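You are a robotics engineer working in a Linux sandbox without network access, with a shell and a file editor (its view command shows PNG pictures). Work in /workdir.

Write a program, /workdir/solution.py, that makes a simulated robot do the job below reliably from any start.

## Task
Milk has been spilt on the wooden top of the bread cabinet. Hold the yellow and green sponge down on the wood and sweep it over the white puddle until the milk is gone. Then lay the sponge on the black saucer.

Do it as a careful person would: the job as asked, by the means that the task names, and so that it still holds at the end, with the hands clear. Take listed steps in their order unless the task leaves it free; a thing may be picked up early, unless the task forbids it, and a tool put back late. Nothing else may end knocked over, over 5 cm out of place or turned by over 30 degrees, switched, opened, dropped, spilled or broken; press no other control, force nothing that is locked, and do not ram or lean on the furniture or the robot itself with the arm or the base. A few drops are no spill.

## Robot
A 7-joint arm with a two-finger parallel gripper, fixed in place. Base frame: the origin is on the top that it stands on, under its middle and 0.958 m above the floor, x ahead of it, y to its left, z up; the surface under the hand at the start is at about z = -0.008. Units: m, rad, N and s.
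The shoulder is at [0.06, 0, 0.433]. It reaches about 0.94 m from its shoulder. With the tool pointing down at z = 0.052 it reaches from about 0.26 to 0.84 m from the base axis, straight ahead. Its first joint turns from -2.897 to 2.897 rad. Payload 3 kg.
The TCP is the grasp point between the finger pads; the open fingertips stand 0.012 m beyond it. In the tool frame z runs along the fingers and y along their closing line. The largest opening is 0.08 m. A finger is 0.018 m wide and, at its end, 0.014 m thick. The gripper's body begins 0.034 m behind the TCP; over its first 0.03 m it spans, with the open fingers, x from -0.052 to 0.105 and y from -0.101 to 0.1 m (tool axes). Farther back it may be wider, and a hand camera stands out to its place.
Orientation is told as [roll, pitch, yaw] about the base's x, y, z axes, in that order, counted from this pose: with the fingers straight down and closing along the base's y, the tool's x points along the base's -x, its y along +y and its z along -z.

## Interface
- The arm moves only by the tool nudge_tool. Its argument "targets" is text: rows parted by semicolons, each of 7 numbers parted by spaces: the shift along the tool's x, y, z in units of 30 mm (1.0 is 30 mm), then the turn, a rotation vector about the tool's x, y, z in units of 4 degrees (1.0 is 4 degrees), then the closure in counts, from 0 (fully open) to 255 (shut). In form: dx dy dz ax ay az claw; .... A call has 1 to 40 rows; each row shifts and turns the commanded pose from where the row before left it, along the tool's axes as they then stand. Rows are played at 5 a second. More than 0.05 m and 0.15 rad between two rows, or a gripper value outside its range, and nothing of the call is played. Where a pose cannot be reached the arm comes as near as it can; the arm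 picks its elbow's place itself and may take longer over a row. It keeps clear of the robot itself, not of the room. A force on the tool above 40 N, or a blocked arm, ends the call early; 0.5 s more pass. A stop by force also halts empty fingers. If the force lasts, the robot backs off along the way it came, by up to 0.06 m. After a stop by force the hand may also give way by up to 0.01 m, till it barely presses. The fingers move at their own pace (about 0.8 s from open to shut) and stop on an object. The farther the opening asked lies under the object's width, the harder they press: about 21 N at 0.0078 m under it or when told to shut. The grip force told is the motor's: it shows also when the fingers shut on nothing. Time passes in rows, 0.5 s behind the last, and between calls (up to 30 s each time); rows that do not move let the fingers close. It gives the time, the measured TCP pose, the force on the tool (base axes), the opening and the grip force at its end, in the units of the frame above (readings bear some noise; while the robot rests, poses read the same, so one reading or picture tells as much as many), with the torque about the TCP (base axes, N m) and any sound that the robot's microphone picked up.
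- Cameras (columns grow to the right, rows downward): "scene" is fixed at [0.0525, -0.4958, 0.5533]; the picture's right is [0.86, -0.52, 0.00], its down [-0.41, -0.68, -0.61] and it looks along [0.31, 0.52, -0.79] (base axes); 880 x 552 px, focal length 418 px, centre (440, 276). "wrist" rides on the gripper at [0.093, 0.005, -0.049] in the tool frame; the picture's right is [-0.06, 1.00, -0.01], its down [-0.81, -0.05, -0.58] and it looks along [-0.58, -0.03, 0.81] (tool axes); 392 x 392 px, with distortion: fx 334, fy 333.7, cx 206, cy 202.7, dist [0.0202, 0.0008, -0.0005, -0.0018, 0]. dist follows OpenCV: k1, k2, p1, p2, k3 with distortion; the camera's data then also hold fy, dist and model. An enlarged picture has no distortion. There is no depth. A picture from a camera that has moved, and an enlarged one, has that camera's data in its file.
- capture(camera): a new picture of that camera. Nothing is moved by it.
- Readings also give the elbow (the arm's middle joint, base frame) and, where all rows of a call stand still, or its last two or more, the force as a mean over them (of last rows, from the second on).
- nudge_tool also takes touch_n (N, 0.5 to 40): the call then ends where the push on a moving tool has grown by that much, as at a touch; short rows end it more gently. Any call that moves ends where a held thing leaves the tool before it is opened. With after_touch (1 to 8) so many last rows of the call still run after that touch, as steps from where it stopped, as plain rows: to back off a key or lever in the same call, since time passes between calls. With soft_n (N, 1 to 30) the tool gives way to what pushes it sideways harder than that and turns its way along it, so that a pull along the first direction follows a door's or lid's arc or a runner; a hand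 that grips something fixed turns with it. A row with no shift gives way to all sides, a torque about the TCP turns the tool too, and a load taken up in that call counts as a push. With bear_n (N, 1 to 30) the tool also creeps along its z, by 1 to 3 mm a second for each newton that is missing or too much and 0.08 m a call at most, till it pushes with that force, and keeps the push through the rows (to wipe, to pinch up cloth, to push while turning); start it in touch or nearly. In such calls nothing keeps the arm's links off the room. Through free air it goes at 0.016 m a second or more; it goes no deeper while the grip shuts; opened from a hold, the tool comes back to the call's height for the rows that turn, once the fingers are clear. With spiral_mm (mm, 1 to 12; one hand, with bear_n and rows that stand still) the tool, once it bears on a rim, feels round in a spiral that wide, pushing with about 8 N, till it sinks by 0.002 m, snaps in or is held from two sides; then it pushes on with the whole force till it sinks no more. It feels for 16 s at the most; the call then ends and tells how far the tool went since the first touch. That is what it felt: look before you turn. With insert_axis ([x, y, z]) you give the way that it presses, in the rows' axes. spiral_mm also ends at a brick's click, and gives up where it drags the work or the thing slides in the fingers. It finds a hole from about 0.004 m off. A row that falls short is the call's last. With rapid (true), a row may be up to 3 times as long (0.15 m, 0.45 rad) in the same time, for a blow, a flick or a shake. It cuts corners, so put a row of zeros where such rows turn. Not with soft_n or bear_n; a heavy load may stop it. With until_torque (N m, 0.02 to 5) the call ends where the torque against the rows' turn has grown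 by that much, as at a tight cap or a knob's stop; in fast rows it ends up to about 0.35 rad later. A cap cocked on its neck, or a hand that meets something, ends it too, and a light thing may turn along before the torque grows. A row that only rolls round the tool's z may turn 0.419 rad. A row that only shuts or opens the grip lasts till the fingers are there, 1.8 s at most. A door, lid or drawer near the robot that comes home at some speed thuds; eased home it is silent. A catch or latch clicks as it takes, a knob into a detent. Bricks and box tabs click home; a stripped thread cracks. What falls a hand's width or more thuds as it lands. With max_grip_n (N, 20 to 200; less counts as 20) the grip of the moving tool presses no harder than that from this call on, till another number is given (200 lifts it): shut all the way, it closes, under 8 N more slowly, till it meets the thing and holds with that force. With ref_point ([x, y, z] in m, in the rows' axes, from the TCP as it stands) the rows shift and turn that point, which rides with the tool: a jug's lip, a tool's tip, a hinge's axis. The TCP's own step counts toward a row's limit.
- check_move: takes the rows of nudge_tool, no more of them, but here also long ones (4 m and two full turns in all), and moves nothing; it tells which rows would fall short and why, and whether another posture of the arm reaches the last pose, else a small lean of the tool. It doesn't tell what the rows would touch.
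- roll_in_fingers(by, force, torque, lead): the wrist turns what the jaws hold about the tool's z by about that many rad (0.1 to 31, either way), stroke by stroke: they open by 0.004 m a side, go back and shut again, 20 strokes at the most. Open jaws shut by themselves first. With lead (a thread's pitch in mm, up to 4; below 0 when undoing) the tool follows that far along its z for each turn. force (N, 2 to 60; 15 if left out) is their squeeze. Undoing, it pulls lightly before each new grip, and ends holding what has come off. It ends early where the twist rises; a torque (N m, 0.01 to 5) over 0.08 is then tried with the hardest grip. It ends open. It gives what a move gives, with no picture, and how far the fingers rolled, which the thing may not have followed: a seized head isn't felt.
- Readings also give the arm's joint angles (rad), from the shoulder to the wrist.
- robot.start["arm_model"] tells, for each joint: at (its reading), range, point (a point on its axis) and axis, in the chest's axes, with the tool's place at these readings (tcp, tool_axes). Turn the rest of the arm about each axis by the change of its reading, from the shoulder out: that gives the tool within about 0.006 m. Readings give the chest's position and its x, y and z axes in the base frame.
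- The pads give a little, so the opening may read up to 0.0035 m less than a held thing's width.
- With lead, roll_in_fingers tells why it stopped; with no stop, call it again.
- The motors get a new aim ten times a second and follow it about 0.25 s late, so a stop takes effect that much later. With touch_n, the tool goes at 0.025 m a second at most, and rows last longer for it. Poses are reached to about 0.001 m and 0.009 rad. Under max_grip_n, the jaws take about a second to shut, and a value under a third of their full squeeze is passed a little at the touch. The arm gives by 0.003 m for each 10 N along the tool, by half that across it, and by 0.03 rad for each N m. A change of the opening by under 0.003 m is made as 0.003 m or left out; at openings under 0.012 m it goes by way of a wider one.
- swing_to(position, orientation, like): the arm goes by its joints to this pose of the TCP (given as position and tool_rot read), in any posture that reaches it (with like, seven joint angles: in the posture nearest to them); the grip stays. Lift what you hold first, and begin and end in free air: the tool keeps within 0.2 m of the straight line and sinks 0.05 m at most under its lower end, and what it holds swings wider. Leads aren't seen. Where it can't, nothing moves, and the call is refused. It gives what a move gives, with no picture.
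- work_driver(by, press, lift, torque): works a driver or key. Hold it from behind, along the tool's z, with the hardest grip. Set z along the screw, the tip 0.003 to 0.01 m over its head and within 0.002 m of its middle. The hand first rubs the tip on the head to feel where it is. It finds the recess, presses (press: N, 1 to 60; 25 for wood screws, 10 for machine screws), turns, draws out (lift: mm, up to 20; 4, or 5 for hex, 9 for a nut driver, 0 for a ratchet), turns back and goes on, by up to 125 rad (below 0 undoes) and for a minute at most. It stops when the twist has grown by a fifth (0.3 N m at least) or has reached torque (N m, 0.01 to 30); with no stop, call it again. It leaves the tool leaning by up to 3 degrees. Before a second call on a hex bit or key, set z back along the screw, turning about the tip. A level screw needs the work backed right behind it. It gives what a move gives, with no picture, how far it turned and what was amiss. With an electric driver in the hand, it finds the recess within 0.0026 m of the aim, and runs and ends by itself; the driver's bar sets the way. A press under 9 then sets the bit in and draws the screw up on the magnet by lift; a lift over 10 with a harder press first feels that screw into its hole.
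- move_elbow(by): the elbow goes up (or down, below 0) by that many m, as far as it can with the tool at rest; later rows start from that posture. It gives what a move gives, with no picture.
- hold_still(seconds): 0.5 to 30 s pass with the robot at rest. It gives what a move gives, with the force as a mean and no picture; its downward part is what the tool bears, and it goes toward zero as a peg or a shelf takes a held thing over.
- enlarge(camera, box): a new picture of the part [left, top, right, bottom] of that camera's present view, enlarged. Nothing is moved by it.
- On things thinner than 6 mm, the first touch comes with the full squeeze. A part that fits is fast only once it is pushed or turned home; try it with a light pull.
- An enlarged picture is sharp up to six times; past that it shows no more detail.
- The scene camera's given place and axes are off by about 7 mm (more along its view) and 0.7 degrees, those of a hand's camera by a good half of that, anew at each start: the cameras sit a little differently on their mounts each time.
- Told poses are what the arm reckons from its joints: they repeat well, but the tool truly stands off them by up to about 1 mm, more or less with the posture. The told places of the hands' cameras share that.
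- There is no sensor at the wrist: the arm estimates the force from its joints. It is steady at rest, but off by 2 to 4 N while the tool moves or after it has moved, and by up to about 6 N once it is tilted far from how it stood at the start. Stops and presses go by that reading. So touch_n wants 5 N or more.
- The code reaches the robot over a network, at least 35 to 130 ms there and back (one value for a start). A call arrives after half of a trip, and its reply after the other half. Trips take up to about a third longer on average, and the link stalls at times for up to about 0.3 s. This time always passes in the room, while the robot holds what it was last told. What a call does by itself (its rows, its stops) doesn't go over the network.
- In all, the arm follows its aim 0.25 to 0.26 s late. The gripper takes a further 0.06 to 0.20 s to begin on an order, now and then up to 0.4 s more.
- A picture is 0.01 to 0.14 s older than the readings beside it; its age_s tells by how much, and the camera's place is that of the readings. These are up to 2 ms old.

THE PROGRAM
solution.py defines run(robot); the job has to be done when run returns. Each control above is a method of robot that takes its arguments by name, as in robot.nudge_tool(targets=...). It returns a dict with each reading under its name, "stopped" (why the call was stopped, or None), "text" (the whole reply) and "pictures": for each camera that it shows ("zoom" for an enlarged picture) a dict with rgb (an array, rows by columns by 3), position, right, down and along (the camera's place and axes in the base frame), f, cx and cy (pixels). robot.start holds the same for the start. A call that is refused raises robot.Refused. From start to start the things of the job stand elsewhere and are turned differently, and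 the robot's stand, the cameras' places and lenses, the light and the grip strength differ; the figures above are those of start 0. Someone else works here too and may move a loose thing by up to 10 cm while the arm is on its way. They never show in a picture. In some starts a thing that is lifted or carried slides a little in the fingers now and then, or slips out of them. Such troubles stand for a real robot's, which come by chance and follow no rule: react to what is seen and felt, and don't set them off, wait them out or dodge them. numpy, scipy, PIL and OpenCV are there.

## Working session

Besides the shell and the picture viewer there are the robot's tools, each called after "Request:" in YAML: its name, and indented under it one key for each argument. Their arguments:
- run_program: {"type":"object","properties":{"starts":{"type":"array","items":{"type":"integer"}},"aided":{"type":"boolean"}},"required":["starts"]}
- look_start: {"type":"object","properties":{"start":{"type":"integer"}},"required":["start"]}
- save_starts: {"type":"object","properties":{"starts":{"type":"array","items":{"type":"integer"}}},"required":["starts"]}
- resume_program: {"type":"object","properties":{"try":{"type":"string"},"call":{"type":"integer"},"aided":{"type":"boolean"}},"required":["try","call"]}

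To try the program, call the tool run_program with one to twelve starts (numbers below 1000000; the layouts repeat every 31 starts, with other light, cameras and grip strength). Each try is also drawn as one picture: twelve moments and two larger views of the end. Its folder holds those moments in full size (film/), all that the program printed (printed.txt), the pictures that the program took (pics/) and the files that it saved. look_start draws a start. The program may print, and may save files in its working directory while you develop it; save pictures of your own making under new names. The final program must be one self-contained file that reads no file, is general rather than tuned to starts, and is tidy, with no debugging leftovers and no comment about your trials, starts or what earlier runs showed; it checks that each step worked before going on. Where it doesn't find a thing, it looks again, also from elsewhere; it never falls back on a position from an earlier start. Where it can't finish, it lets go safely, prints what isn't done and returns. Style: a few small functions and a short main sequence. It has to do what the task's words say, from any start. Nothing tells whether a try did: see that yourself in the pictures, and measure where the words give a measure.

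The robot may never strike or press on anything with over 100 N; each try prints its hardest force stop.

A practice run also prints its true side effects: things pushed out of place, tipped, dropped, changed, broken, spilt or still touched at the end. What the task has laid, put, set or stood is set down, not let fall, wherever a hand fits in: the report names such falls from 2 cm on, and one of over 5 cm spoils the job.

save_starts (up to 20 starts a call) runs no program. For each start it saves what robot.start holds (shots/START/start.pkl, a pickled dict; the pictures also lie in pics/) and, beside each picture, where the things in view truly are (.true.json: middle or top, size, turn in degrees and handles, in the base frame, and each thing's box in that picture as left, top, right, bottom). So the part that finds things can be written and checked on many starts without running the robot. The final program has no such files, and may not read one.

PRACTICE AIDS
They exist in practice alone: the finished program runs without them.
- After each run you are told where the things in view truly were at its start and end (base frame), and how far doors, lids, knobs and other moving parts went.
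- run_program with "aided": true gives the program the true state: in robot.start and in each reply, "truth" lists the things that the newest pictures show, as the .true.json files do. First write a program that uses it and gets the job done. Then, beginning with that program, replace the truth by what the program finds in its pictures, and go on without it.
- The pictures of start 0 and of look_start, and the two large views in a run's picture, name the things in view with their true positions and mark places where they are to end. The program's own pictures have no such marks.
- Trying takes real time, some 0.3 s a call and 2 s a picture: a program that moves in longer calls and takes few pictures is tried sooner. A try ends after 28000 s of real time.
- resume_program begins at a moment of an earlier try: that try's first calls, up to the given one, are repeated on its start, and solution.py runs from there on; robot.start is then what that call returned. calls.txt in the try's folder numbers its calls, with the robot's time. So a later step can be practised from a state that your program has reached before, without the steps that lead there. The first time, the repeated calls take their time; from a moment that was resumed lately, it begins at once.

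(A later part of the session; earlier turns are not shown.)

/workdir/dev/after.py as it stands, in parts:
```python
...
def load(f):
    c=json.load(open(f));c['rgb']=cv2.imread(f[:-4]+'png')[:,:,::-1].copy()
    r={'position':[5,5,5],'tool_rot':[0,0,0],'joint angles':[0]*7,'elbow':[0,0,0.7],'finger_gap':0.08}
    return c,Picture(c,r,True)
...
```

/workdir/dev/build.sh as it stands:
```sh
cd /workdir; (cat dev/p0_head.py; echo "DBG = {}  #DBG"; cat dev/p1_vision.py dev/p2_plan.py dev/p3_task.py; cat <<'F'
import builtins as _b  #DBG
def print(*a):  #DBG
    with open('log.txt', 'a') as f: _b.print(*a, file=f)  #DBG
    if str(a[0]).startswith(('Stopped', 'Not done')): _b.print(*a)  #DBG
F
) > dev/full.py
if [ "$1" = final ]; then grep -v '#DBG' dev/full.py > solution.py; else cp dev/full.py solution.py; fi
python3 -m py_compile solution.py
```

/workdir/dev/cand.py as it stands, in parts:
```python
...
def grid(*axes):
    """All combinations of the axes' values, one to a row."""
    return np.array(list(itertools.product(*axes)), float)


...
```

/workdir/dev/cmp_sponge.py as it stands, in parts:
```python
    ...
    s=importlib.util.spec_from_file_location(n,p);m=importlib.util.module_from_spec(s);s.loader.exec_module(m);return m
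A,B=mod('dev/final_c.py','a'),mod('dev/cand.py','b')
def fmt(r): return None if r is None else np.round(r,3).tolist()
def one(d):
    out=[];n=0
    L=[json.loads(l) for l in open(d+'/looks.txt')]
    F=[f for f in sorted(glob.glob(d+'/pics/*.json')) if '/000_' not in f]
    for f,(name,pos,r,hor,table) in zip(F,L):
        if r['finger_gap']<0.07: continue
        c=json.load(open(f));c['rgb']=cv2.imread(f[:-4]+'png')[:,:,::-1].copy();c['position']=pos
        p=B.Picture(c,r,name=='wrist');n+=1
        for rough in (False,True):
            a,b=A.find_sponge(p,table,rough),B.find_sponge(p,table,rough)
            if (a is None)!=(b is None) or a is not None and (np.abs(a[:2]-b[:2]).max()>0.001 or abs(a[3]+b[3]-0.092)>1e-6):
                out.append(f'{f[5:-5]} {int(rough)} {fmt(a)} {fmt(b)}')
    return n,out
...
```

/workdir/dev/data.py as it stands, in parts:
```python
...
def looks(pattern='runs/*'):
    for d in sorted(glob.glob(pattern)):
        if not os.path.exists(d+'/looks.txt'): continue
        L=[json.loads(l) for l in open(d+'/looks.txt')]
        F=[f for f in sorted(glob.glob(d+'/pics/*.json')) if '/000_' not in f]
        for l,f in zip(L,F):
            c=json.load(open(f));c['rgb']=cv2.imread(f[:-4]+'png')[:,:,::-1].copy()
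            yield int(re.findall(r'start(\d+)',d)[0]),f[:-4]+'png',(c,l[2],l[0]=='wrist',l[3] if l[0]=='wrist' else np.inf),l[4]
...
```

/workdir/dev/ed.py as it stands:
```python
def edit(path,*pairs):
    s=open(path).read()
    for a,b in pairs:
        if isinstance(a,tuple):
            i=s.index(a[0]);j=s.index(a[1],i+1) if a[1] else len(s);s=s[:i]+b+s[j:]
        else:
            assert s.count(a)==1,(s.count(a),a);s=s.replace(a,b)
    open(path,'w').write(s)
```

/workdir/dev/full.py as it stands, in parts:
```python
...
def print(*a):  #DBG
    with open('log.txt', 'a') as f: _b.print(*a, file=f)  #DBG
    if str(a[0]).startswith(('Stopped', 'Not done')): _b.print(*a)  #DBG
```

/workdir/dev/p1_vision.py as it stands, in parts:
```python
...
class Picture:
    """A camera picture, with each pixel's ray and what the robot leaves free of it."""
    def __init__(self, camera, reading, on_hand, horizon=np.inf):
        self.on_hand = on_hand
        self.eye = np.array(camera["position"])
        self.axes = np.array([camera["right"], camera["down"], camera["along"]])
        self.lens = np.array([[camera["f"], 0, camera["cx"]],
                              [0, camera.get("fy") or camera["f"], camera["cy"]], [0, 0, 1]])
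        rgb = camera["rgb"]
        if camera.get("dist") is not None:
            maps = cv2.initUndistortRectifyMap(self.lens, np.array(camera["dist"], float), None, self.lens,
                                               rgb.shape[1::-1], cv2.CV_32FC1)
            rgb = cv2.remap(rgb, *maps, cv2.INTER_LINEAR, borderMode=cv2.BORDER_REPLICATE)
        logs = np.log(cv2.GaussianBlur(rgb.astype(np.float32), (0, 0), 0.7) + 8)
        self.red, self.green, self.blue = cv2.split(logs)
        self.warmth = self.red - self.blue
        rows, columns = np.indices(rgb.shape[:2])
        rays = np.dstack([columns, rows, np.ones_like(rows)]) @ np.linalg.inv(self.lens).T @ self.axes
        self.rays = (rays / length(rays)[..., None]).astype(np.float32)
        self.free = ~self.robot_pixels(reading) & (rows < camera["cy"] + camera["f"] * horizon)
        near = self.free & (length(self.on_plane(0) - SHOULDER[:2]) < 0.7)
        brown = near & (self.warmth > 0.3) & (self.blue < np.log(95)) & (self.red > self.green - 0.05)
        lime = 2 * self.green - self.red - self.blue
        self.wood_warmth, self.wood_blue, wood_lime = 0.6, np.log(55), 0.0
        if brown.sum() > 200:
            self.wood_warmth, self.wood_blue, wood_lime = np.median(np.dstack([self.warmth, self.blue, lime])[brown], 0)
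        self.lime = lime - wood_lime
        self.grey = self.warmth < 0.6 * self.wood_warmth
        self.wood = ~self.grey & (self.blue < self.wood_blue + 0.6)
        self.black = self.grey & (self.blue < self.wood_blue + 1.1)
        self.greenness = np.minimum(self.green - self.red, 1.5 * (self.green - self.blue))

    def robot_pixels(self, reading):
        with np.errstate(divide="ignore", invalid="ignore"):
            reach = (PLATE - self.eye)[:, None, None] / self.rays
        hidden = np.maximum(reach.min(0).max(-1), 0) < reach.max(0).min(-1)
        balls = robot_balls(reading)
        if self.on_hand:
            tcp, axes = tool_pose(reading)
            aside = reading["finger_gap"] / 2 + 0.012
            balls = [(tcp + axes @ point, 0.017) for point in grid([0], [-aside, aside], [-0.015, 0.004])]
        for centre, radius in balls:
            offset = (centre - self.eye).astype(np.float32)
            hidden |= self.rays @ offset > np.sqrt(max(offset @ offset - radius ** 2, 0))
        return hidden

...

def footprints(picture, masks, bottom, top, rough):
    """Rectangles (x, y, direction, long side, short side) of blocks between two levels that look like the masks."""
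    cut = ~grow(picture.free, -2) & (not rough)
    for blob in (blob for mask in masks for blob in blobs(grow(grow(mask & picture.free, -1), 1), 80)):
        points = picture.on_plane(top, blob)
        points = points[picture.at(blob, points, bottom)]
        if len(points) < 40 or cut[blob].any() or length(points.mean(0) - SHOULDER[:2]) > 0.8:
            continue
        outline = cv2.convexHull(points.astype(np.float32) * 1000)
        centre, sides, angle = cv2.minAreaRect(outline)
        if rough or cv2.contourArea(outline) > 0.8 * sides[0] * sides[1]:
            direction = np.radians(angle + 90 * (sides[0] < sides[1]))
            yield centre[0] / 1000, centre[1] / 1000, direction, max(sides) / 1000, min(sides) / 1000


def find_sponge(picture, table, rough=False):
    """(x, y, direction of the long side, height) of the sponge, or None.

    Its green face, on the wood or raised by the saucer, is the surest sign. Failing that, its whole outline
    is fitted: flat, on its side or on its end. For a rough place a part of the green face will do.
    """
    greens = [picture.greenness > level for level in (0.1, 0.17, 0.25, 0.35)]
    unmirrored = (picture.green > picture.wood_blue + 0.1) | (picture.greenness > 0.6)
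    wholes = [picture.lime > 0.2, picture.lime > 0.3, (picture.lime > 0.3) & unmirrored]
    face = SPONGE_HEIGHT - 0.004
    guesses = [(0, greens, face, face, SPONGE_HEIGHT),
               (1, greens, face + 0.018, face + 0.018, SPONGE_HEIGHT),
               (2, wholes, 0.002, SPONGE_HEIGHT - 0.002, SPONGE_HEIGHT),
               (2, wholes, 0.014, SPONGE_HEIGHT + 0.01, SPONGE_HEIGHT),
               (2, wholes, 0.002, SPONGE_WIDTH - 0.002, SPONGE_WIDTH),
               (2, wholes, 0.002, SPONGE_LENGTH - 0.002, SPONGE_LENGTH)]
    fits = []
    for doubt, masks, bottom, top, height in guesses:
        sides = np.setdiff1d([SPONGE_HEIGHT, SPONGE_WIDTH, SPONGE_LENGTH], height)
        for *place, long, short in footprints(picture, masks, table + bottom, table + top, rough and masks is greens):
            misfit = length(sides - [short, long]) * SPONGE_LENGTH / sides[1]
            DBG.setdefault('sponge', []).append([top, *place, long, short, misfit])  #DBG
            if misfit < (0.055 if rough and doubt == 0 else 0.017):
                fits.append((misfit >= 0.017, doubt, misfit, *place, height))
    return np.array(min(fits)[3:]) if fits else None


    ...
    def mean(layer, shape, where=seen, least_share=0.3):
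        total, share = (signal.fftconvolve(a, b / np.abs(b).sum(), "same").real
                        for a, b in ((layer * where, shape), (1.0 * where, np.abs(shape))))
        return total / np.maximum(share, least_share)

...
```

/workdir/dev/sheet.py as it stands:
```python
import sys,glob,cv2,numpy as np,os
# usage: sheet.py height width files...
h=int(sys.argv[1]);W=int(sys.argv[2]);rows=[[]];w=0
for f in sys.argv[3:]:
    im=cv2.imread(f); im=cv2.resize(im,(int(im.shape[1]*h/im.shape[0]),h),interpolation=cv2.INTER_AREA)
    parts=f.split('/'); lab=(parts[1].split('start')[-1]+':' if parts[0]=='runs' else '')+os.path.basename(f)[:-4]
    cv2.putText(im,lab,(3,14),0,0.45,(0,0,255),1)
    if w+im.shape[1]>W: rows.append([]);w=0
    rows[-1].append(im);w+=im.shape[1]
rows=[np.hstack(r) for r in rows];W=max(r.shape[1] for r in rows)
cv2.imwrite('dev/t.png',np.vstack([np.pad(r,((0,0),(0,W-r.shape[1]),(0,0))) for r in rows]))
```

Request:
resume_program:
  try: "050_start969060"
  call: 49
  aided: true

```text
start 969060: the program ran to its end; ended at 186 s after 11 calls; force stops 0; side effects: sponge is still touched; picture: runs/055_start969060/film.png
truly, at the start (base frame, m): sponge middle [0.051, -0.249, 0.008]; saucer middle [0.265, -0.03, 0.003], turned -98.0 degrees
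truly, at the end (base frame, m): sponge middle [0.133, -0.464, 0.183]; bread roll middle [0.3, -0.816, 0.02]
truly, parts that move: utensil drawer slides from 0 (shut) to 340 (open) mm: 35.5 at the start, 35.5 to 35.5 on the way, 35.5 at the end
me': 'sponge', 'centre': [0.133, -0.464, 0.183], 'corners': [[0.121, -0.515, 0.169], [0.18, -0.492, 0.192], [0.145, -0.414, 0.174], [0.088, -0.439, 0.174]], 'top_z': 0.203}, {'name': 'saucer', 'centre': [0.265, -0.03, 0.003], 'size': [0.144, 0.144, 0.021], 'yaw': -98.0, 'tilt': 0, 'foot_top_z': [-0.008, 0.014]}, {'name': 'bread roll', 'centre': [0.3, -0.816, 0.02], 'corners': [[0.296, -0.862, 0.014], [0.343, -0.82, 0.009], [0.302, -0.771, 0.013], [0.255, -0.813, 0.014]], 'top_z': 0.05}]
None [{'name': 'sponge', 'centre': [0.133, -0.464, 0.183], 'corners': [[0.121, -0.515, 0.169], [0.18, -0.492, 0.192], [0.145, -0.414, 0.174], [0.088, -0.439, 0.174]], 'top_z': 0.203}, {'name': 'saucer', 'centre': [0.265, -0.03, 0.003], 'size': [0.144, 0.144, 0.021], 'yaw': -98.0, 'tilt': 0, 'foot_top_z': [-0.008, 0.014]}, {'name': 'bread roll', 'centre': [0.3, -0.816, 0.02], 'corners': [[0.296, -0.862, 0.014], [0.343, -0.82, 0.009], [0.302, -0.771, 0.013], [0.255, -0.813, 0.014]], 'top_z': 0.05}]
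None [{'name': 'sponge', 'centre': [0.133, -0.464, 0.183], 'corners': [[0.121, -0.515, 0.169], [0.18, -0.492, 0.192], [0.145, -0.414, 0.174], [0.088, -0.439, 0.174]], 'top_z': 0.203}, {'name': 'saucer', 'centre': [0.265, -0.03, 0.003], 'size': [0.144, 0.144, 0.021], 'yaw': -98.0, 'tilt': 0, 'foot_top_z': [-0.008, 0.014]}, {'name': 'bread roll', 'centre': [0.3, -0.816, 0.02], 'corners': [[0.296, -0.862, 0.014], [0.343, -0.82, 0.009], [0.302, -0.771, 0.013], [0.255, -0.813, 0.014]], 'top_z': 0.05}]
None [{'name': 'sponge', 'centre': [0.133, -0.464, 0.183], 'corners': [[0.121, -0.515, 0.169], [0.18, -0.492, 0.192], [0.145, -0.414, 0.174], [0.088, -0.439, 0.174]], 'top_z': 0.203}, {'name': 'saucer', 'centre': [0.265, -0.03, 0.003], 'size': [0.144, 0.144, 0.021], 'yaw': -98.0, 'tilt': 0, 'foot_top_z': [-0.008, 0.014]}, {'name': 'bread roll', 'centre': [0.3, -0.816, 0.02], 'corners': [[0.296, -0.862, 0.014], [0.343, -0.82, 0.009], [0.302, -0.771, 0.013], [0.255, -0.813, 0.014]], 'top_z': 0.05}]
None [{'name': 'sponge', 'centre': [0.133, -0.464, 0.183], 'corners': [[0.121, -0.515, 0.169], [0.18, -0.492, 0.192], [0.145, -0.414, 0.174], [0.088, -0.439, 0.174]], 'top_z': 0.203}, {'name': 'saucer', 'centre': [0.265, -0.03, 0.003], 'size': [0.144, 0.144, 0.021], 'yaw': -98.0, 'tilt': 0, 'foot_top_z': [-0.008, 0.014]}, {'name': 'bread roll', 'centre': [0.3, -0.816, 0.02], 'corners': [[0.296, -0.862, 0.014], [0.343, -0.82, 0.009], [0.302, -0.771, 0.013], [0.255, -0.813, 0.014]], 'top_z': 0.05}]
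```

```bash
cd /workdir && sh dev/build.sh final; ls runs/055_start969060/pics | grep png | tr '\n' ' '; python3 dev/sheet.py 392 1600 runs/050_start969060/pics/0{10,11,12,13}_wrist.png 2>/dev/null; python3 dev/sheet.py 392 1600 $(ls runs/050_start969060/pics/*wrist.png | sed -n 4p) $(ls runs/055_start969060/pics/*wrist.png | tail -6)
```

```text
063_wrist.png 066_wrist.png 069_wrist.png 072_wrist.png 075_wrist.png 078_wrist.png 
```

View /workdir/dev/t.png

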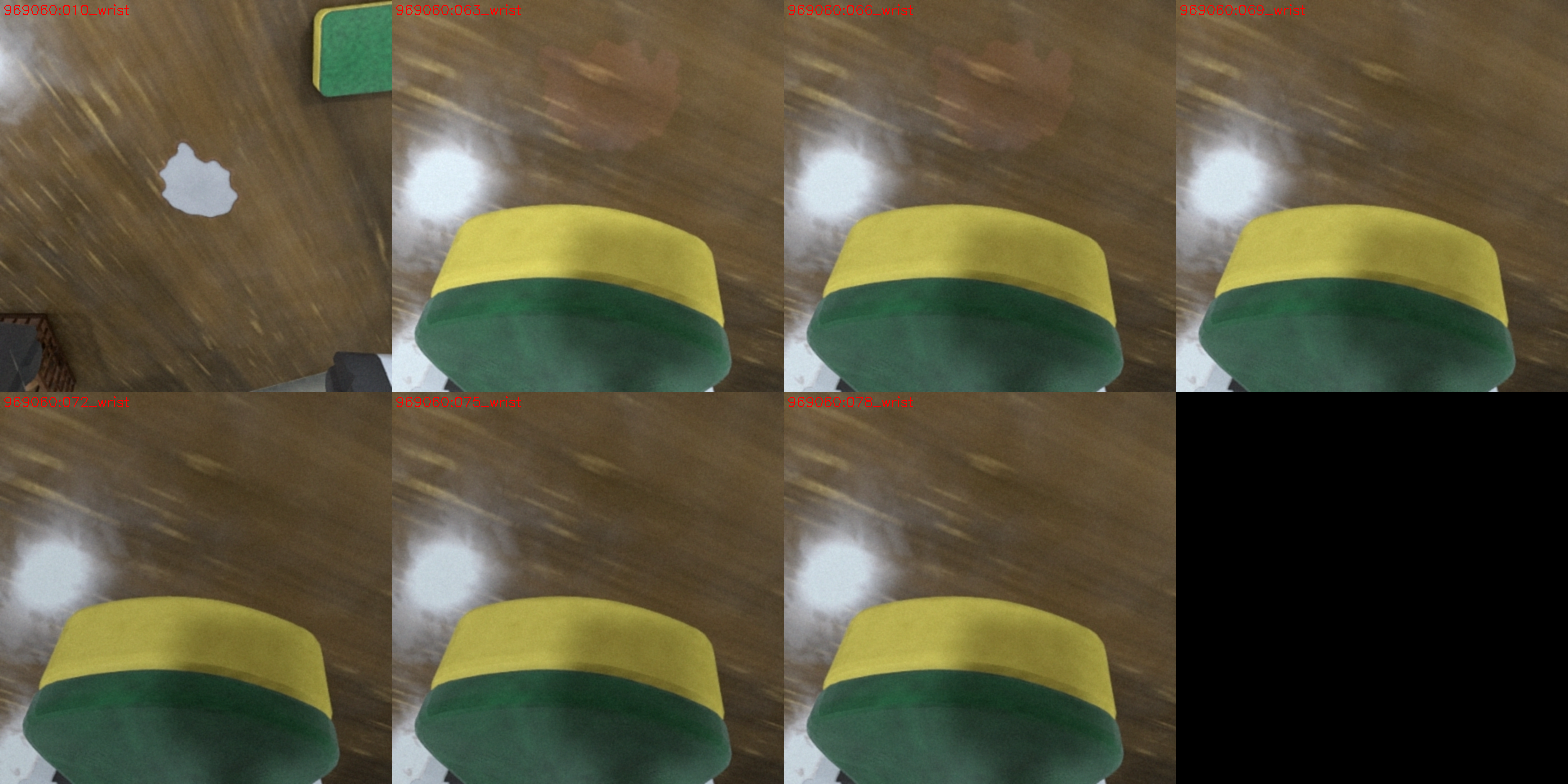

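```bash
cd /workdir && python3 dev/cmp_sponge.py runs/050_* runs/051_* runs/052_* runs/053_start18 runs/053_start22 runs/053_start9 runs/053_start10; python3 dev/inject.py 13:E 14:F 18:G 22:H 20:E 25:F; grep -h mode runs/053_*/log.txt
```

```text
053_start18/pics/105_wrist 0 [0.43, 0.26, 2.426, 0.032] [0.438, 0.264, 2.465, 0.032]
053_start18/pics/105_wrist 1 [0.43, 0.26, 2.426, 0.032] [0.438, 0.264, 2.465, 0.032]
323 pictures
mode D
mode E
mode F
mode G
mode H
mode A
mode B
mode C
```

Request:
run_program:
  starts: [13,14,18,22,20,25]

```text
start 13: the program ran to its end; ended at 206 s after 131 calls; force stops 0; side effects: none; picture: runs/056_start13/film.png
truly, at the start (base frame, m): sponge middle [0.389, -0.085, 0.01]; saucer middle [0.328, 0.222, 0.005], turned 9.0 degrees
truly, at the end (base frame, m): sponge middle [0.327, 0.219, 0.021]; saucer middle [0.328, 0.222, 0.005], turned 9.0 degrees
truly, parts that move: utensil drawer slides from 0 (shut) to 340 (open) mm: 35.5 at the start, 35.5 to 35.5 on the way, 35.5 at the end; order pad drawer slides from 0 (shut) to 340 (open) mm: 0 at the start, 0 to 0 on the way, 0 at the end

start 14: the program ran to its end; ended at 178 s after 103 calls; force stops 0; side effects: none; picture: runs/056_start14/film.png
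truly, at the start (base frame, m): sponge middle [0.233, 0.374, 0.009]; saucer middle [0.403, 0.391, 0.003], turned 90.0 degrees; bread roll middle [0.827, 0.332, 0.02]
truly, at the end (base frame, m): sponge middle [0.403, 0.391, 0.02]; saucer middle [0.403, 0.391, 0.003], turned 90.0 degrees
truly, parts that move: utensil drawer slides from 0 (shut) to 340 (open) mm: 54.1 at the start, 54.1 to 54.1 on the way, 54.1 at the end; order pad drawer slides from 0 (shut) to 340 (open) mm: 0 at the start, 0 to 0 on the way, 0 at the end

start 18: the program ran to its end; ended at 114 s after 70 calls; force stops 0; side effects: sponge was dropped, not set down; picture: runs/056_start18/film.png
truly, at the start (base frame, m): sponge middle [0.206, 0.223, 0.01]; saucer middle [0.392, 0.332, 0.004], turned -93.0 degrees
truly, at the end (base frame, m): sponge middle [0.406, 0.387, 0.03]; saucer middle [0.392, 0.332, 0.004], turned -93.0 degrees
truly, parts that move: order pad drawer slides from 0 (shut) to 340 (open) mm: 0 at the start, 0 to 0 on the way, 0 at the end
Stopped: the hand has no room at the sponge.
Not done: laying the sponge on the saucer.

start 22: the program ran to its end; ended at 138 s after 97 calls; force stops 0; side effects: none; picture: runs/056_start22/film.png
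truly, at the start (base frame, m): sponge middle [0.231, 0.366, 0.009]; saucer middle [0.472, 0.283, 0.004], turned 77.0 degrees
truly, at the end (base frame, m): sponge middle [0.499, 0.273, 0.02]; saucer middle [0.497, 0.274, 0.004], turned 106.0 degrees; bread roll middle [0.825, 0.248, 0.02]; roll basket middle [0.873, 0.284, 0.028], turned 37.0 degrees
truly, parts that move: utensil drawer slides from 0 (shut) to 340 (open) mm: 47.5 at the start, 47.5 to 47.5 on the way, 47.5 at the end; order pad drawer slides from 0 (shut) to 340 (open) mm: 0 at the start, 0 to 0 on the way, 0 at the end

start 20: the program ran to its end; ended at 185 s after 108 calls; force stops 0; side effects: none; picture: runs/056_start20/film.png
truly, at the start (base frame, m): sponge middle [0.011, -0.2, 0.015]; saucer middle [0.455, 0.076, 0.009], turned -43.0 degrees; bread roll middle [0.748, -0.096, 0.026]
truly, at the end (base frame, m): sponge middle [0.458, 0.076, 0.025]; saucer middle [0.455, 0.076, 0.009], turned -43.0 degrees; bread roll middle [0.748, -0.096, 0.026]
truly, parts that move: utensil drawer slides from 0 (shut) to 340 (open) mm: 0 at the start, 0 to 0 on the way, 0 at the end; order pad drawer slides from 0 (shut) to 340 (open) mm: 0 at the start, 0 to 0 on the way, 0 at the end

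start 25: the program ran to its end; ended at 235 s after 189 calls; force stops 0; side effects: none; picture: runs/056_start25/film.png
truly, at the start (base frame, m): sponge middle [0.008, 0.294, 0.013]; saucer middle [0.358, 0.262, 0.008], turned 171.0 degrees
truly, at the end (base frame, m): sponge middle [0.487, 0.128, 0.045]; saucer middle [0.358, 0.262, 0.008], turned 171.0 degrees
truly, parts that move: utensil drawer slides from 0 (shut) to 340 (open) mm: 0 at the start, 0 to 0 on the way, 0 at the end; order pad drawer slides from 0 (shut) to 340 (open) mm: 0 at the start, 0 to 0 on the way, 0 at the end
Stopped: the sponge was not found.
Not done: wiping up the milk and laying the sponge on the saucer.
```

```bash
cd /workdir && sh dev/build.sh final; python3 dev/sum.py 056; sed -n '/slid/,$p' runs/056_start18/log.txt | cut -c1-190; echo ======; sed -n '/slid/,$p' runs/056_start22/log.txt | cut -c1-190; echo =====;  sed -n '/slid/,$p' runs/056_start25/log.txt | grep "locate\|topple\|hover\|dropped"; python3 dev/sheet.py 392 1600 $(ls runs/056_start18/pics/*wrist.png | tail -3) $(ls runs/056_start22/pics/*wrist.png | tail -6|head -5) $(ls runs/056_start25/pics/*wrist.png | sed -n 10,17p)
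```

```text
13 pu sa(0.85) wall(0.465>0.473,0.011) sp h T6 REGRIP o12 W(l0. f0.052 c0.068) SLID REGRIP DROPPED sp! sp! sp! sp TOPPLE sp h h T12 o5 W(l0. f0.052 c0.068) d0 sa(0.87) sa(0.84)
14 pu! pu sa(0.90) sp h T5 o6 W(l0. f0.052 c0.068) SLID REGRIP DROPPED sp h T12 o6 W(l0. f0.052 c0.068) d0 sa(0.91) sa(0.89)
18 pu sa(0.88) sp h T6 o4 W(l0. f0.052 c1.) d0 sa(0.85) SLID REGRIP DROPPED sp! sp NOAP
20 pu sa(0.91) sp h T12 o13 W(l0. f0.052 c0.068) SLID REGRIP DROPPED sp h T11 o5 W(l0. f0.052 c0.068) d0 sa(0.89) sa(0.90)
22 pu sa(0.91) wall(0.460>0.461,0.011) sp h T5 o10 W(l0. f0.052 c1.) d0 sa(0.93) SLID REGRIP DROPPED sp h h! T26 o8 LEFT sa(0.88) sa(0.87)
25 pu sa(0.84) wall(0.465>0.473,0.012) sp NOAP DRAG sp h T10 o9 W(l0. f0.052 c1.) SLID REGRIP DROPPED sp! sp! sp! sp! sp! sp! sp sp! sp!
slid
  gap 0.034 0.0338 0.2 [0.6, -2.1, 0.5]
  gap 0.034 0.0338 0.1 [0.6, -2.1, 0.6]
regrip
dropped [0.4075, 0.3899, 0.0996]
  gap 0.08 0.08 0.1 [0.6, -2.1, 0.5]
   route [0.843 0.522 0.1   0.464 0.001] [0.804 0.504 0.118 0.788 0.   ] firm -0.018 -0.018 0.021 loose 1.000 True
   straighten t109 [ 0.843  0.588  0.     2.259  0.     0.296 -0.464] [0.833, 0.586, 0.009, 2.26, 0.0, 0.291, -0.468] None
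  t110 3 {} [0.805 0.504 0.117 0.79  0.001] F [0.2, -1.3, 0.0] g 0.08 0.0 q [ 0.7  0.5  0.1  2.3 -0.1  0.3 -0.7]  []
   wall [0.044 0.999] 0.4730181710504743 3
locate sponge [0.407 0.39 ] -> None 
   route [0.805 0.504 0.117 0.79  0.001] [ 0.837  0.448  0.19  -0.125  0.   ] firm 0.035 0.023 0.024 loose 1.000 True
  t113 9 {} [ 0.838  0.447  0.191 -0.128  0.002] F [0.0, -0.7, -0.8] g 0.08 0.1 q [ 0.9  0.2 -0.1  2.6  0.1  0.4  0.1]  []
   wall [0.044 0.999] 0.4730181710504743 4
locate sponge [0.403 0.411] -> [0.4   0.381 1.198 0.09 ] 
   no approach 8 0
Stopped: the hand has no room at the sponge.
   route [ 0.838  0.447  0.191 -0.128  0.002] [ 0.838  0.447  0.194 -0.128  0.002] firm 0.024 0.024 0.024 loose 1.000 True
  t114 1 {} [ 0.837  0.448  0.193 -0.125  0.003] F [0.1, -0.4, -1.1] g 0.08 0.0 q [ 0.9  0.2 -0.1  2.6  0.1  0.4  0.1]  []
Not done: laying the sponge on the saucer.
======
slid
  gap 0.034 0.0338 0.2 [-1.7, -0.6, -0.8]
  gap 0.034 0.0338 0.1 [-1.8, -0.6, -0.8]
regrip
dropped [0.4427, 0.3295, 0.0998]
  gap 0.08 0.08 0.1 [-1.7, -0.7, -0.7]
   route [ 0.711  0.505  0.1   -0.18   0.003] [ 0.688  0.486  0.121 -0.269  0.   ] firm 0.031 0.031 0.051 loose 1.000 True
  t93 1 {} [ 0.688  0.486  0.121 -0.274 -0.006] F [-2.2, 1.1, -0.2] g 0.08 0.0 q [ 0.7  0.5 -0.   2.4  0.   0.3  0.3]  []
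   wall [-0.027  1.   ] 0.45520387933188017 4
locate sponge [0.443 0.33 ] -> [0.439 0.332 0.66  0.032] 
   route [ 0.688  0.486  0.121 -0.274 -0.006] [ 0.719  0.498  0.053 -0.059  0.   ] firm 0.052 0.035 0.035 loose 1.000 True
  t95 3 {} [ 0.721  0.498  0.053 -0.055  0.004] F [-3.4, 1.1, -0.5] g 0.08 0.1 q [ 0.7  0.7  0.   2.3 -0.   0.2  0.1]  []
hover [0.428 0.325 2.242 0.032]
   route [ 0.721  0.498  0.053 -0.055  0.004] [ 0.735  0.491  0.053 -1.635  0.   ] firm 0.034 0.031 0.043 loose 1.000 True
  t97 7 {} [ 0.726  0.495  0.064 -0.831  0.   ] F [-1.9, -2.4, 1.0] g 0.08 0.0 q [ 0.9  0.7 -0.1  2.3  0.3  0.2  0.6]  []
   straighten t98 [0.726 0.653 0.    2.311 0.    0.177 0.831] [0.759, 0.653, -0.023, 2.311, 0.042, 0.18, 0.801] None
  t101 8 {} [ 0.735  0.492  0.054 -1.642 -0.003] F [-2.9, -0.1, 2.2] g 0.08 0.1 q [ 0.9  0.7 -0.1  2.3  0.3  0.2  1.4]  []
hover None
  t103 7 {'touch_n': 9} [ 0.737  0.493  0.03  -1.641 -0.007] F [-1.8, 0.5, 9.3] g 0.08 0.1 q [ 0.9  0.8 -0.1  2.3  0.4  0.1  1.4]  []
  t108 65 {'touch_n': 9} [ 0.737  0.497  0.019 -1.641 -0.042] F [-3.1, 1.3, 7.2] g 0.08 0.1 q [ 0.8  0.8 -0.   2.2  0.4  0.1  1.4] stopped in row 24: the force on the tool changed by as much
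touch 0.0259 [0.35, -0.5, 0.04]
  t109 1 {} [ 0.736  0.497  0.022 -1.64  -0.037] F [-1.0, 2.6, 4.3] g 0.08 0.0 q [ 0.8  0.8 -0.   2.2  0.4  0.1  1.4]  []
  gap 0.034 0.0353 7.7 [-2.2, 4.4, 6.9]
  t114 2 {} [ 0.736  0.495  0.051 -1.64  -0.028] F [-1.6, 0.0, -0.9] g 0.0347 5.0 q [ 0.9  0.7 -0.1  2.3  0.4  0.1  1.4]  []
   held 0.0075124209741208635
overhang 0.0075124209741208635 0.06543089224807229
   route [ 0.736  0.495  0.051 -1.64  -0.028] [ 0.573  0.489  0.231 -1.583  0.   ] firm 0.041 0.041 0.103 loose 1.000 True
   straighten t116 [0.736 0.693 0.    2.307 0.    0.114 1.64 ] [0.744, 0.693, -0.003, 2.307, 0.028, 0.113, 1.618] None
  t118 8 {} [ 0.639  0.492  0.157 -1.61  -0.009] F [-2.0, -0.2, 0.2] g 0.0335 4.3 q [ 0.7  0.4 -0.   2.4  0.   0.3  1.6] stopped in row 5: the held thing left the tool; the commanded pose is
   route [ 0.639  0.492  0.157 -1.61  -0.009] [ 0.564  0.482  0.212 -1.552  0.   ] firm 0.077 0.077 0.112 loose 1.000 True
  t119 3 {} [ 0.563  0.481  0.212 -1.547 -0.003] F [-0.1, -0.2, -1.2] g 0.0335 4.1 q [ 0.6  0.2 -0.1  2.5  0.   0.5  1.5]  []
   held 0.0075124209741208635
   wall [-0.027  1.   ] 0.45520387933188017 4
locate saucer [0.47  0.282] -> [0.494 0.276] [0.882 0.494 0.276 0.895 0.993 0.848]
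   route [ 0.563  0.481  0.212 -1.547 -0.003] [ 0.581  0.515  0.123 -1.628  0.   ] firm 0.113 0.085 0.085 loose 1.000 True
  t121 4 {} [ 0.581  0.515  0.122 -1.633  0.007] F [-2.5, -0.4, 1.8] g 0.0335 4.7 q [ 0.6  0.5 -0.1  2.3  0.1  0.3  1.6]  []
   held 0.0075124209741208635
over [0.494 0.28 ] 0.8586738869822651
  t125 13 {'touch_n': 9} [ 0.581  0.515  0.06  -1.634  0.002] F [-1.9, -0.6, 2.5] g 0.0335 4.7 q [ 0.6  0.7 -0.   2.2  0.1  0.2  1.6]  []
  t128 26 {'touch_n': 5} [ 0.582  0.515  0.043 -1.634  0.001] F [-3.0, 2.2, 5.3] g 0.0335 3.8 q [ 0.6  0.7 -0.   2.2  0.1  0.2  1.6] stopped in row 12: the force on the tool changed by as mu
  gap 0.067 0.0673 0.1 [-2.9, -1.3, 2.7]
  t132 1 {} [ 0.58   0.514  0.05  -1.632  0.003] F [-3.1, -1.5, 2.0] g 0.0673 0.1 q [ 0.6  0.7 -0.   2.2  0.1  0.2  1.6]  []
  gap 0.08 0.08 0.0 [-3.9, -1.5, 1.6]
  t135 2 {} [ 0.581  0.514  0.068 -1.633  0.003] F [-1.5, 0.7, -0.7] g 0.08 0.0 q [ 0.6  0.7 -0.   2.2  0.1  0.2  1.6]  []
   route [ 0.581  0.514  0.068 -1.633  0.003] [ 0.622  0.501  0.154 -1.754  0.   ] firm 0.085 0.072 0.072 loose 1.000 True
  t137 3 {} [ 0.621  0.501  0.155 -1.749  0.001] F [-1.4, -0.3, -2.3] g 0.08 0.0 q [ 0.7  0.4 -0.1  2.4  0.1  0.4  1.7]  []
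   wall [-0.027  1.   ] 0.45520387933188017 4
locate saucer [0.494 0.276] -> [0.494 0.276] [0.873 0.494 0.276 0.873 1.    0.755]
laid [0.499 0.273 0.019 0.032] [0.494 0.276]
   route [ 0.621  0.501  0.155 -1.749  0.001] [ 0.621  0.501  0.193 -1.749  0.001] firm 0.072 0.072 0.072 loose 1.000 True
  t138 2 {} [ 0.622  0.502  0.193 -1.75  -0.001] F [-2.4, -0.7, -0.5] g 0.08 0.1 q [ 0.7  0.3 -0.1  2.4  0.1  0.4  1.7]  []
Done: the milk is gone, the sponge is on the saucer.
=====
dropped [0.437, 0.1128, 0.1236]
locate sponge [0.437 0.113] -> None 
locate sponge [0.437 0.113] -> None 
locate sponge [0.513 0.031] -> None 
locate sponge [0.471 0.105] -> None 
locate sponge [0.522 0.178] -> None 
locate sponge [0.482 0.128] -> None 
locate sponge [0.432 0.149] -> [0.487 0.127 0.081 0.09 ] 
locate sponge [0.487 0.127] -> None 
locate sponge [0.441 0.044] -> None 
```

View /workdir/dev/t.png

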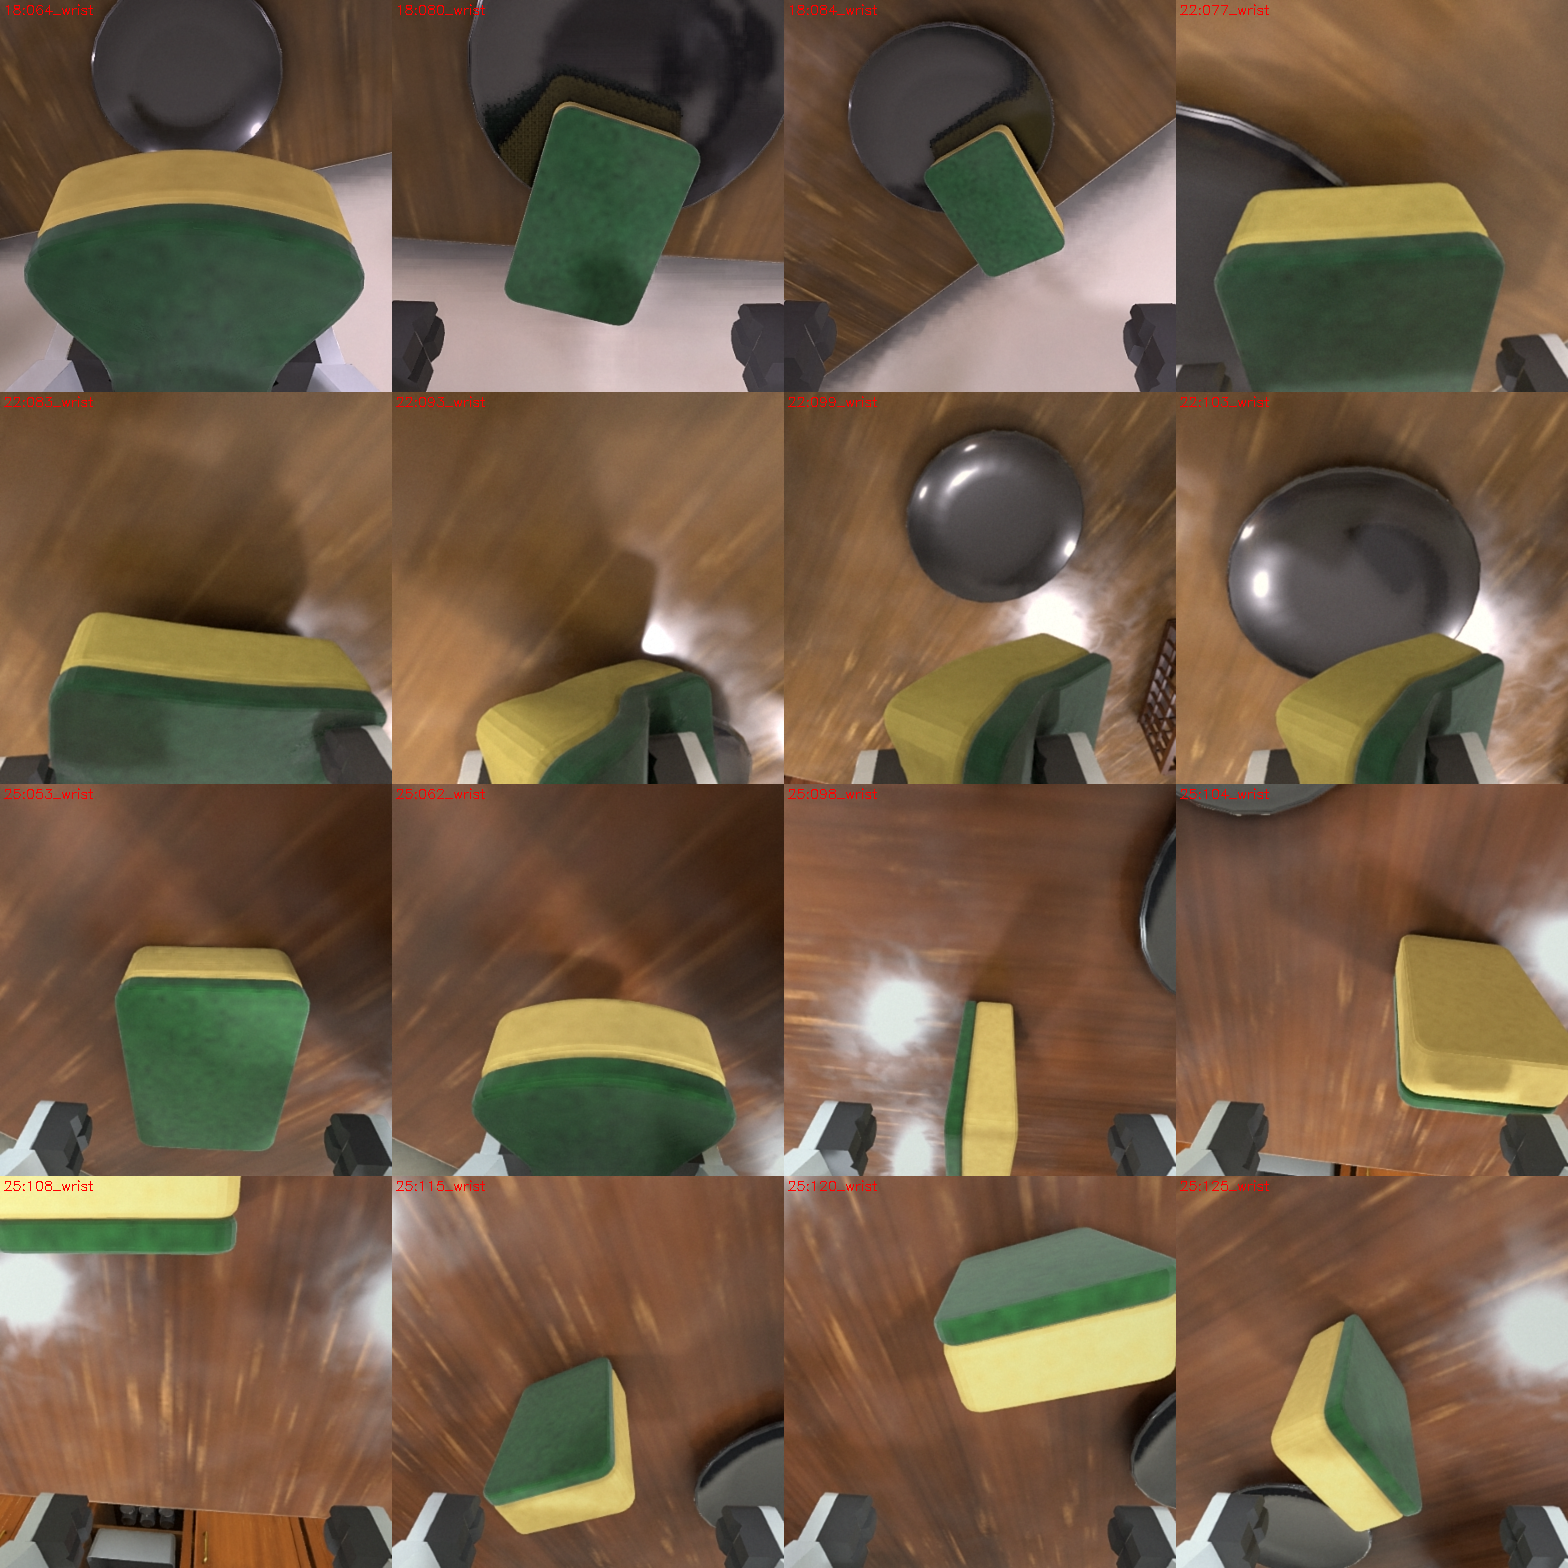

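```bash
cd /workdir && for d in runs/*; do if grep -q "^dropped" $d/log.txt 2>/dev/null && ! grep -q "^mode" $d/log.txt; then echo $d; fi; done; grep -n "def footprints" -A48 dev/p1_vision.py; python3 - <<'E'
import sys; sys.path.insert(0,'dev')
from ed import edit
edit('dev/p1_vision.py',
('''def footprints(picture, masks, bottom, top, rough):
    """Rectangles (x, y, direction, long side, short side) of blocks between two levels that look like the masks."""
''','''def footprints(picture, masks, bottom, top, tilts, rough):
    """Rectangles (x, y, direction, long side, short side) of blocks between two levels that look like the masks.

    Of the tilts that the top may have, the one is taken that makes its outline fill a rectangle best.
    """
'''),
('''        outline = cv2.convexHull(points.astype(np.float32) * 1000)
        centre, sides, angle = cv2.minAreaRect(outline)
        if rough or cv2.contourArea(outline) > 0.8 * sides[0] * sides[1]:
''','''        rays = np.insert(cv2.convexHull(points.astype(np.float32))[:, 0], 2, top, axis=1) - picture.eye
        pivot = np.r_[points.mean(0), top] - picture.eye
        outlines = (picture.eye + rays * (pivot @ up) / (rays @ up)[:, None] for up in grid(tilts, tilts, [1]))
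        outline = max((np.float32(1000 * outline[:, :2]) for outline in outlines), key=squareness)
        centre, sides, angle = cv2.minAreaRect(outline)
        if rough or squareness(outline) > 0.8:
'''),
('''def footprints(''','''def squareness(outline):
    return cv2.contourArea(outline) / max(np.prod(cv2.minAreaRect(outline)[1]), 1)


def footprints('''),
('''on the wood or raised by the saucer, is''','''on the wood or propped by the saucer, is'''),
('''        for *place, long, short in footprints(picture, masks, table + bottom, table + top, rough and masks is greens):
''','''        tilts, partial = np.linspace(-0.4, 0.4, 9) if doubt == 1 else [0], rough and masks is greens
        for *place, long, short in footprints(picture, masks, table + bottom, table + top, tilts, partial):
'''))
E
sh dev/build.sh final; cp solution.py dev/cand.py
cat > dev/fits.py <<'E'
import sys,glob,json,cv2,numpy as np
exec(open('dev/cand.py').read())
np.set_printoptions(precision=3,suppress=True)
for d in sys.argv[1:]:
    L=[json.loads(l) for l in open(d+'/looks.txt')]
    F=[f for f in sorted(glob.glob(d+'/pics/*.json')) if '/000_' not in f]
    for f,(name,pos,r,hor,table) in list(zip(F,L))[7:]:
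        if r['finger_gap']<0.07 or name!='wrist': continue
        c=json.load(open(f));c['rgb']=cv2.imread(f[:-4]+'png')[:,:,::-1].copy();c['position']=pos
        p=Picture(c,r,True)
        G=[p.greenness>l for l in (.1,.17,.25,.35)]
        o=[]
        for h,t in((.028,[0]),(.046,[0]),(.046,np.linspace(-.4,.4,9))):
            q=[(np.hypot(sh-.06,lo-.09),lo,sh) for *_,lo,sh in footprints(p,G,table+h,table+h,t,False)]
            o.append('%3.0f(%3.0f,%3.0f)'%tuple(1000*np.array(min(q))) if q else '     -      ')
        s=find_sponge(p,table)
        if any('(' in x for x in o) or s is not None: print(f[5:-11].replace('/pics/',' '),*o,s)
E
python3 dev/fits.py runs/053_start18 runs/056_start18 runs/053_start22 runs/056_start22 runs/053_start9 runs/053_start10 runs/056_start25 runs/053_start13 runs/056_start13
```

```text
runs/011_start39
133:def footprints(picture, masks, bottom, top, rough):
134-    """Rectangles (x, y, direction, long side, short side) of blocks between two levels that look like the masks."""
135-    cut = ~grow(picture.free, -2) & (not rough)
136-    for blob in (blob for mask in masks for blob in blobs(grow(grow(mask & picture.free, -1), 1), 80)):
137-        points = picture.on_plane(top, blob)
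138-        points = points[picture.at(blob, points, bottom)]
139-        if len(points) < 40 or cut[blob].any() or length(points.mean(0) - SHOULDER[:2]) > 0.8:
140-            continue
141-        outline = cv2.convexHull(points.astype(np.float32) * 1000)
142-        centre, sides, angle = cv2.minAreaRect(outline)
143-        if rough or cv2.contourArea(outline) > 0.8 * sides[0] * sides[1]:
144-            direction = np.radians(angle + 90 * (sides[0] < sides[1]))
145-            yield centre[0] / 1000, centre[1] / 1000, direction, max(sides) / 1000, min(sides) / 1000
146-
147-
148-def find_sponge(picture, table, rough=False):
149-    """(x, y, direction of the long side, height) of the sponge, or None.
150-
151-    Its green face, on the wood or raised by the saucer, is the surest sign. Failing that, its whole outline
152-    is fitted: flat, on its side or on its end. For a rough place a part of the green face will do.
153-    """
154-    greens = [picture.greenness > level for level in (0.1, 0.17, 0.25, 0.35)]
155-    unmirrored = (picture.green > picture.wood_blue + 0.1) | (picture.greenness > 0.6)
156-    wholes = [picture.lime > 0.2, picture.lime > 0.3, (picture.lime > 0.3) & unmirrored]
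157-    face = SPONGE_HEIGHT - 0.004
158-    guesses = [(0, greens, face, face, SPONGE_HEIGHT),
159-               (1, greens, face + 0.018, face + 0.018, SPONGE_HEIGHT),
160-               (2, wholes, 0.002, SPONGE_HEIGHT - 0.002, SPONGE_HEIGHT),
161-               (2, wholes, 0.014, SPONGE_HEIGHT + 0.01, SPONGE_HEIGHT),
162-               (2, wholes, 0.002, SPONGE_WIDTH - 0.002, SPONGE_WIDTH),
163-               (2, wholes, 0.002, SPONGE_LENGTH - 0.002, SPONGE_LENGTH)]
164-    fits = []
165-    for doubt, masks, bottom, top, height in guesses:
166-        sides = np.setdiff1d([SPONGE_HEIGHT, SPONGE_WIDTH, SPONGE_LENGTH], height)
167-        for *place, long, short in footprints(picture, masks, table + bottom, table + top, rough and masks is greens):
168-            misfit = length(sides - [short, long]) * SPONGE_LENGTH / sides[1]
169-            DBG.setdefault('sponge', []).append([top, *place, long, short, misfit])  #DBG
170-            if misfit < (0.055 if rough and doubt == 0 else 0.017):
171-                fits.append((misfit >= 0.017, doubt, misfit, *place, height))
172-    return np.array(min(fits)[3:]) if fits else None
173-
174-
175-def find_overhang(picture, reading):
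176-    """How far the held sponge's middle lies beyond the TCP, by the near edge of its green face, or None."""
177-    face = max(blobs(grow(picture.greenness > 0.12, -2), 8000), key=np.sum, default=None)
178-    if face is None:
179-        return None
180-    tcp, axes = tool_pose(reading)
181-    eye, rays = (picture.eye - tcp) @ axes, picture.rays[face] @ axes
053_start18 087  46(133, 75)  26(115, 65)  10( 98, 66) [0.434 0.298 2.598 0.032]
053_start18 092  34(123, 66)  17(107, 58)   2( 88, 58) [0.431 0.301 2.539 0.032]
053_start18 101  50( 75, 13)  55( 65, 11)  15(104, 65) [0.432 0.246 2.648 0.032]
053_start18 105  34( 98, 93)  21( 85, 81)   3( 93, 60) [0.431 0.248 2.655 0.032]
053_start18 116   8( 96, 65)   6( 85, 57)   6( 85, 57) [0.415 0.219 2.916 0.032]
053_start18 126  12(100, 66)  14( 78, 51)  10( 86, 51) [0.412 0.223 2.919 0.032]
053_start18 155  17(105, 68)   4( 93, 60)   2( 91, 62) [0.387 0.347 2.09  0.032]
056_start18 080  49(134, 81)  29(117, 71)   6( 91, 66) [0.404 0.387 1.253 0.032]
056_start18 084  33(121, 72)  22(111, 66)   6( 95, 63) [0.408 0.387 1.24  0.032]
053_start22 073  27(113, 76)  10( 98, 66)  12(100, 67) [0.443 0.334 0.664 0.032]
053_start22 076  54( 82,  6)  62( 63,  5)  60( 70,  4) None
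053_start22 106  12( 98, 70)   4( 88, 63)   7( 96, 63) [0.473 0.287 0.519 0.032]
056_start22 074  27(112, 76)  10( 98, 66)  12( 99, 67) [0.44  0.332 0.662 0.032]
056_start22 077  13( 93, 73)  19( 71, 55)  25( 80, 37) [0.439 0.334 2.242 0.032]
056_start22 116  15(101, 70)   3( 91, 63)   3( 91, 63) [0.504 0.266 0.033 0.032]
053_start9 087  18(100, 75)   6( 87, 65)   6( 93, 65) [ 0.636 -0.113  1.371  0.032]
053_start9 090  32(105, 88)  13( 79, 66)   8( 97, 64) [ 0.639 -0.113  1.371  0.032]
053_start9 118  14( 98, 71)   4( 88, 64)   4( 93, 59) [ 0.646 -0.127  1.307  0.032]
053_start10 073  18(106, 69)   2( 92, 60)   0( 90, 60) [0.329 0.209 0.818 0.032]
053_start10 077  19( 72, 66)  34( 57, 52)  21( 69, 57) None
053_start10 107  12( 98, 68)   2( 88, 61)   3( 89, 63) [0.337 0.214 1.028 0.032]
056_start25 050   6( 94, 64)   7( 84, 57)   7( 84, 57) [0.028 0.308 2.394 0.032]
056_start25 053   5( 93, 64)  16( 77, 51)  11( 97, 51) [0.029 0.307 2.391 0.032]
056_start25 125      -            -       189(275, 20) None
056_start25 129  52(110, 13)  49( 98, 12)  51(105, 11) [0.487 0.127 0.081 0.09 ]
056_start25 133      -            -       906(996, 41) None
056_start25 141  49( 84, 11)  51( 79, 10)  52(107, 11) [0.475 0.122 0.083 0.032]
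056_start25 145  49( 82, 11)  51( 77, 11)  51( 94,  9) [0.474 0.141 0.07  0.032]
056_start25 161  51( 78, 10)  53( 73, 10)  51( 89,  9) [0.487 0.128 0.078 0.09 ]
056_start25 185  20(102, 76)  13( 96, 71)  22( 71, 71) [0.487 0.131 0.087 0.09 ]
056_start25 201  41( 79, 21)  44( 74, 19)  45( 74, 18) [0.488 0.128 0.082 0.09 ]
053_start13 075      -            -       100(  7,  4) None
053_start13 079  47(110, 18)  45( 96, 16)  17( 92, 43) [0.522 0.041 0.141 0.09 ]
053_start13 083      -            -       1029(1119, 86) None
053_start13 090      -            -       533(622, 31) None
053_start13 099      -            -       176(262, 21) [0.526 0.043 0.13  0.09 ]
053_start13 104  47(101, 14)  47( 99, 13)  75(147, 12) [0.525 0.048 0.141 0.09 ]
053_start13 107  45(107, 18)  45( 94, 16)  43( 97, 18) [0.525 0.048 0.141 0.09 ]
053_start13 112  47(110, 18)  45( 97, 15)  47(105, 15) [0.525 0.047 0.139 0.09 ]
053_start13 125      -            -       693(782, 52) None
053_start13 136  50( 82, 11)  51( 77, 10)  50( 94, 10) [0.52  0.028 0.354 0.06 ]
053_start13 140  51( 80, 10)  52( 75, 10)  51( 82, 10) [0.524 0.047 0.18  0.09 ]
053_start13 180  49( 80, 12)  51( 75, 11)  52(103,  9) [0.523 0.042 0.188 0.09 ]
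056_start13 081  48(110, 16)  46( 96, 14)  46( 95, 14) None
056_start13 084  46(113, 21)  43( 99, 18)  59(127, 14) [0.524 0.048 0.207 0.09 ]
056_start13 093  58( 76,  3)  62( 67,  3)  60( 72,  2) [0.501 0.11  1.78  0.032]
056_start13 099  70( 48,  4)  78( 37,  3)  75( 41,  3) [0.509 0.115 1.782 0.032]
056_start13 103  71( 47,  3)  79( 36,  3)  79( 36,  1) [0.509 0.114 1.779 0.032]
056_start13 153  89( 22,  2)  91( 20,  1)  91( 20,  1) [0.326 0.219 0.796 0.032]
```

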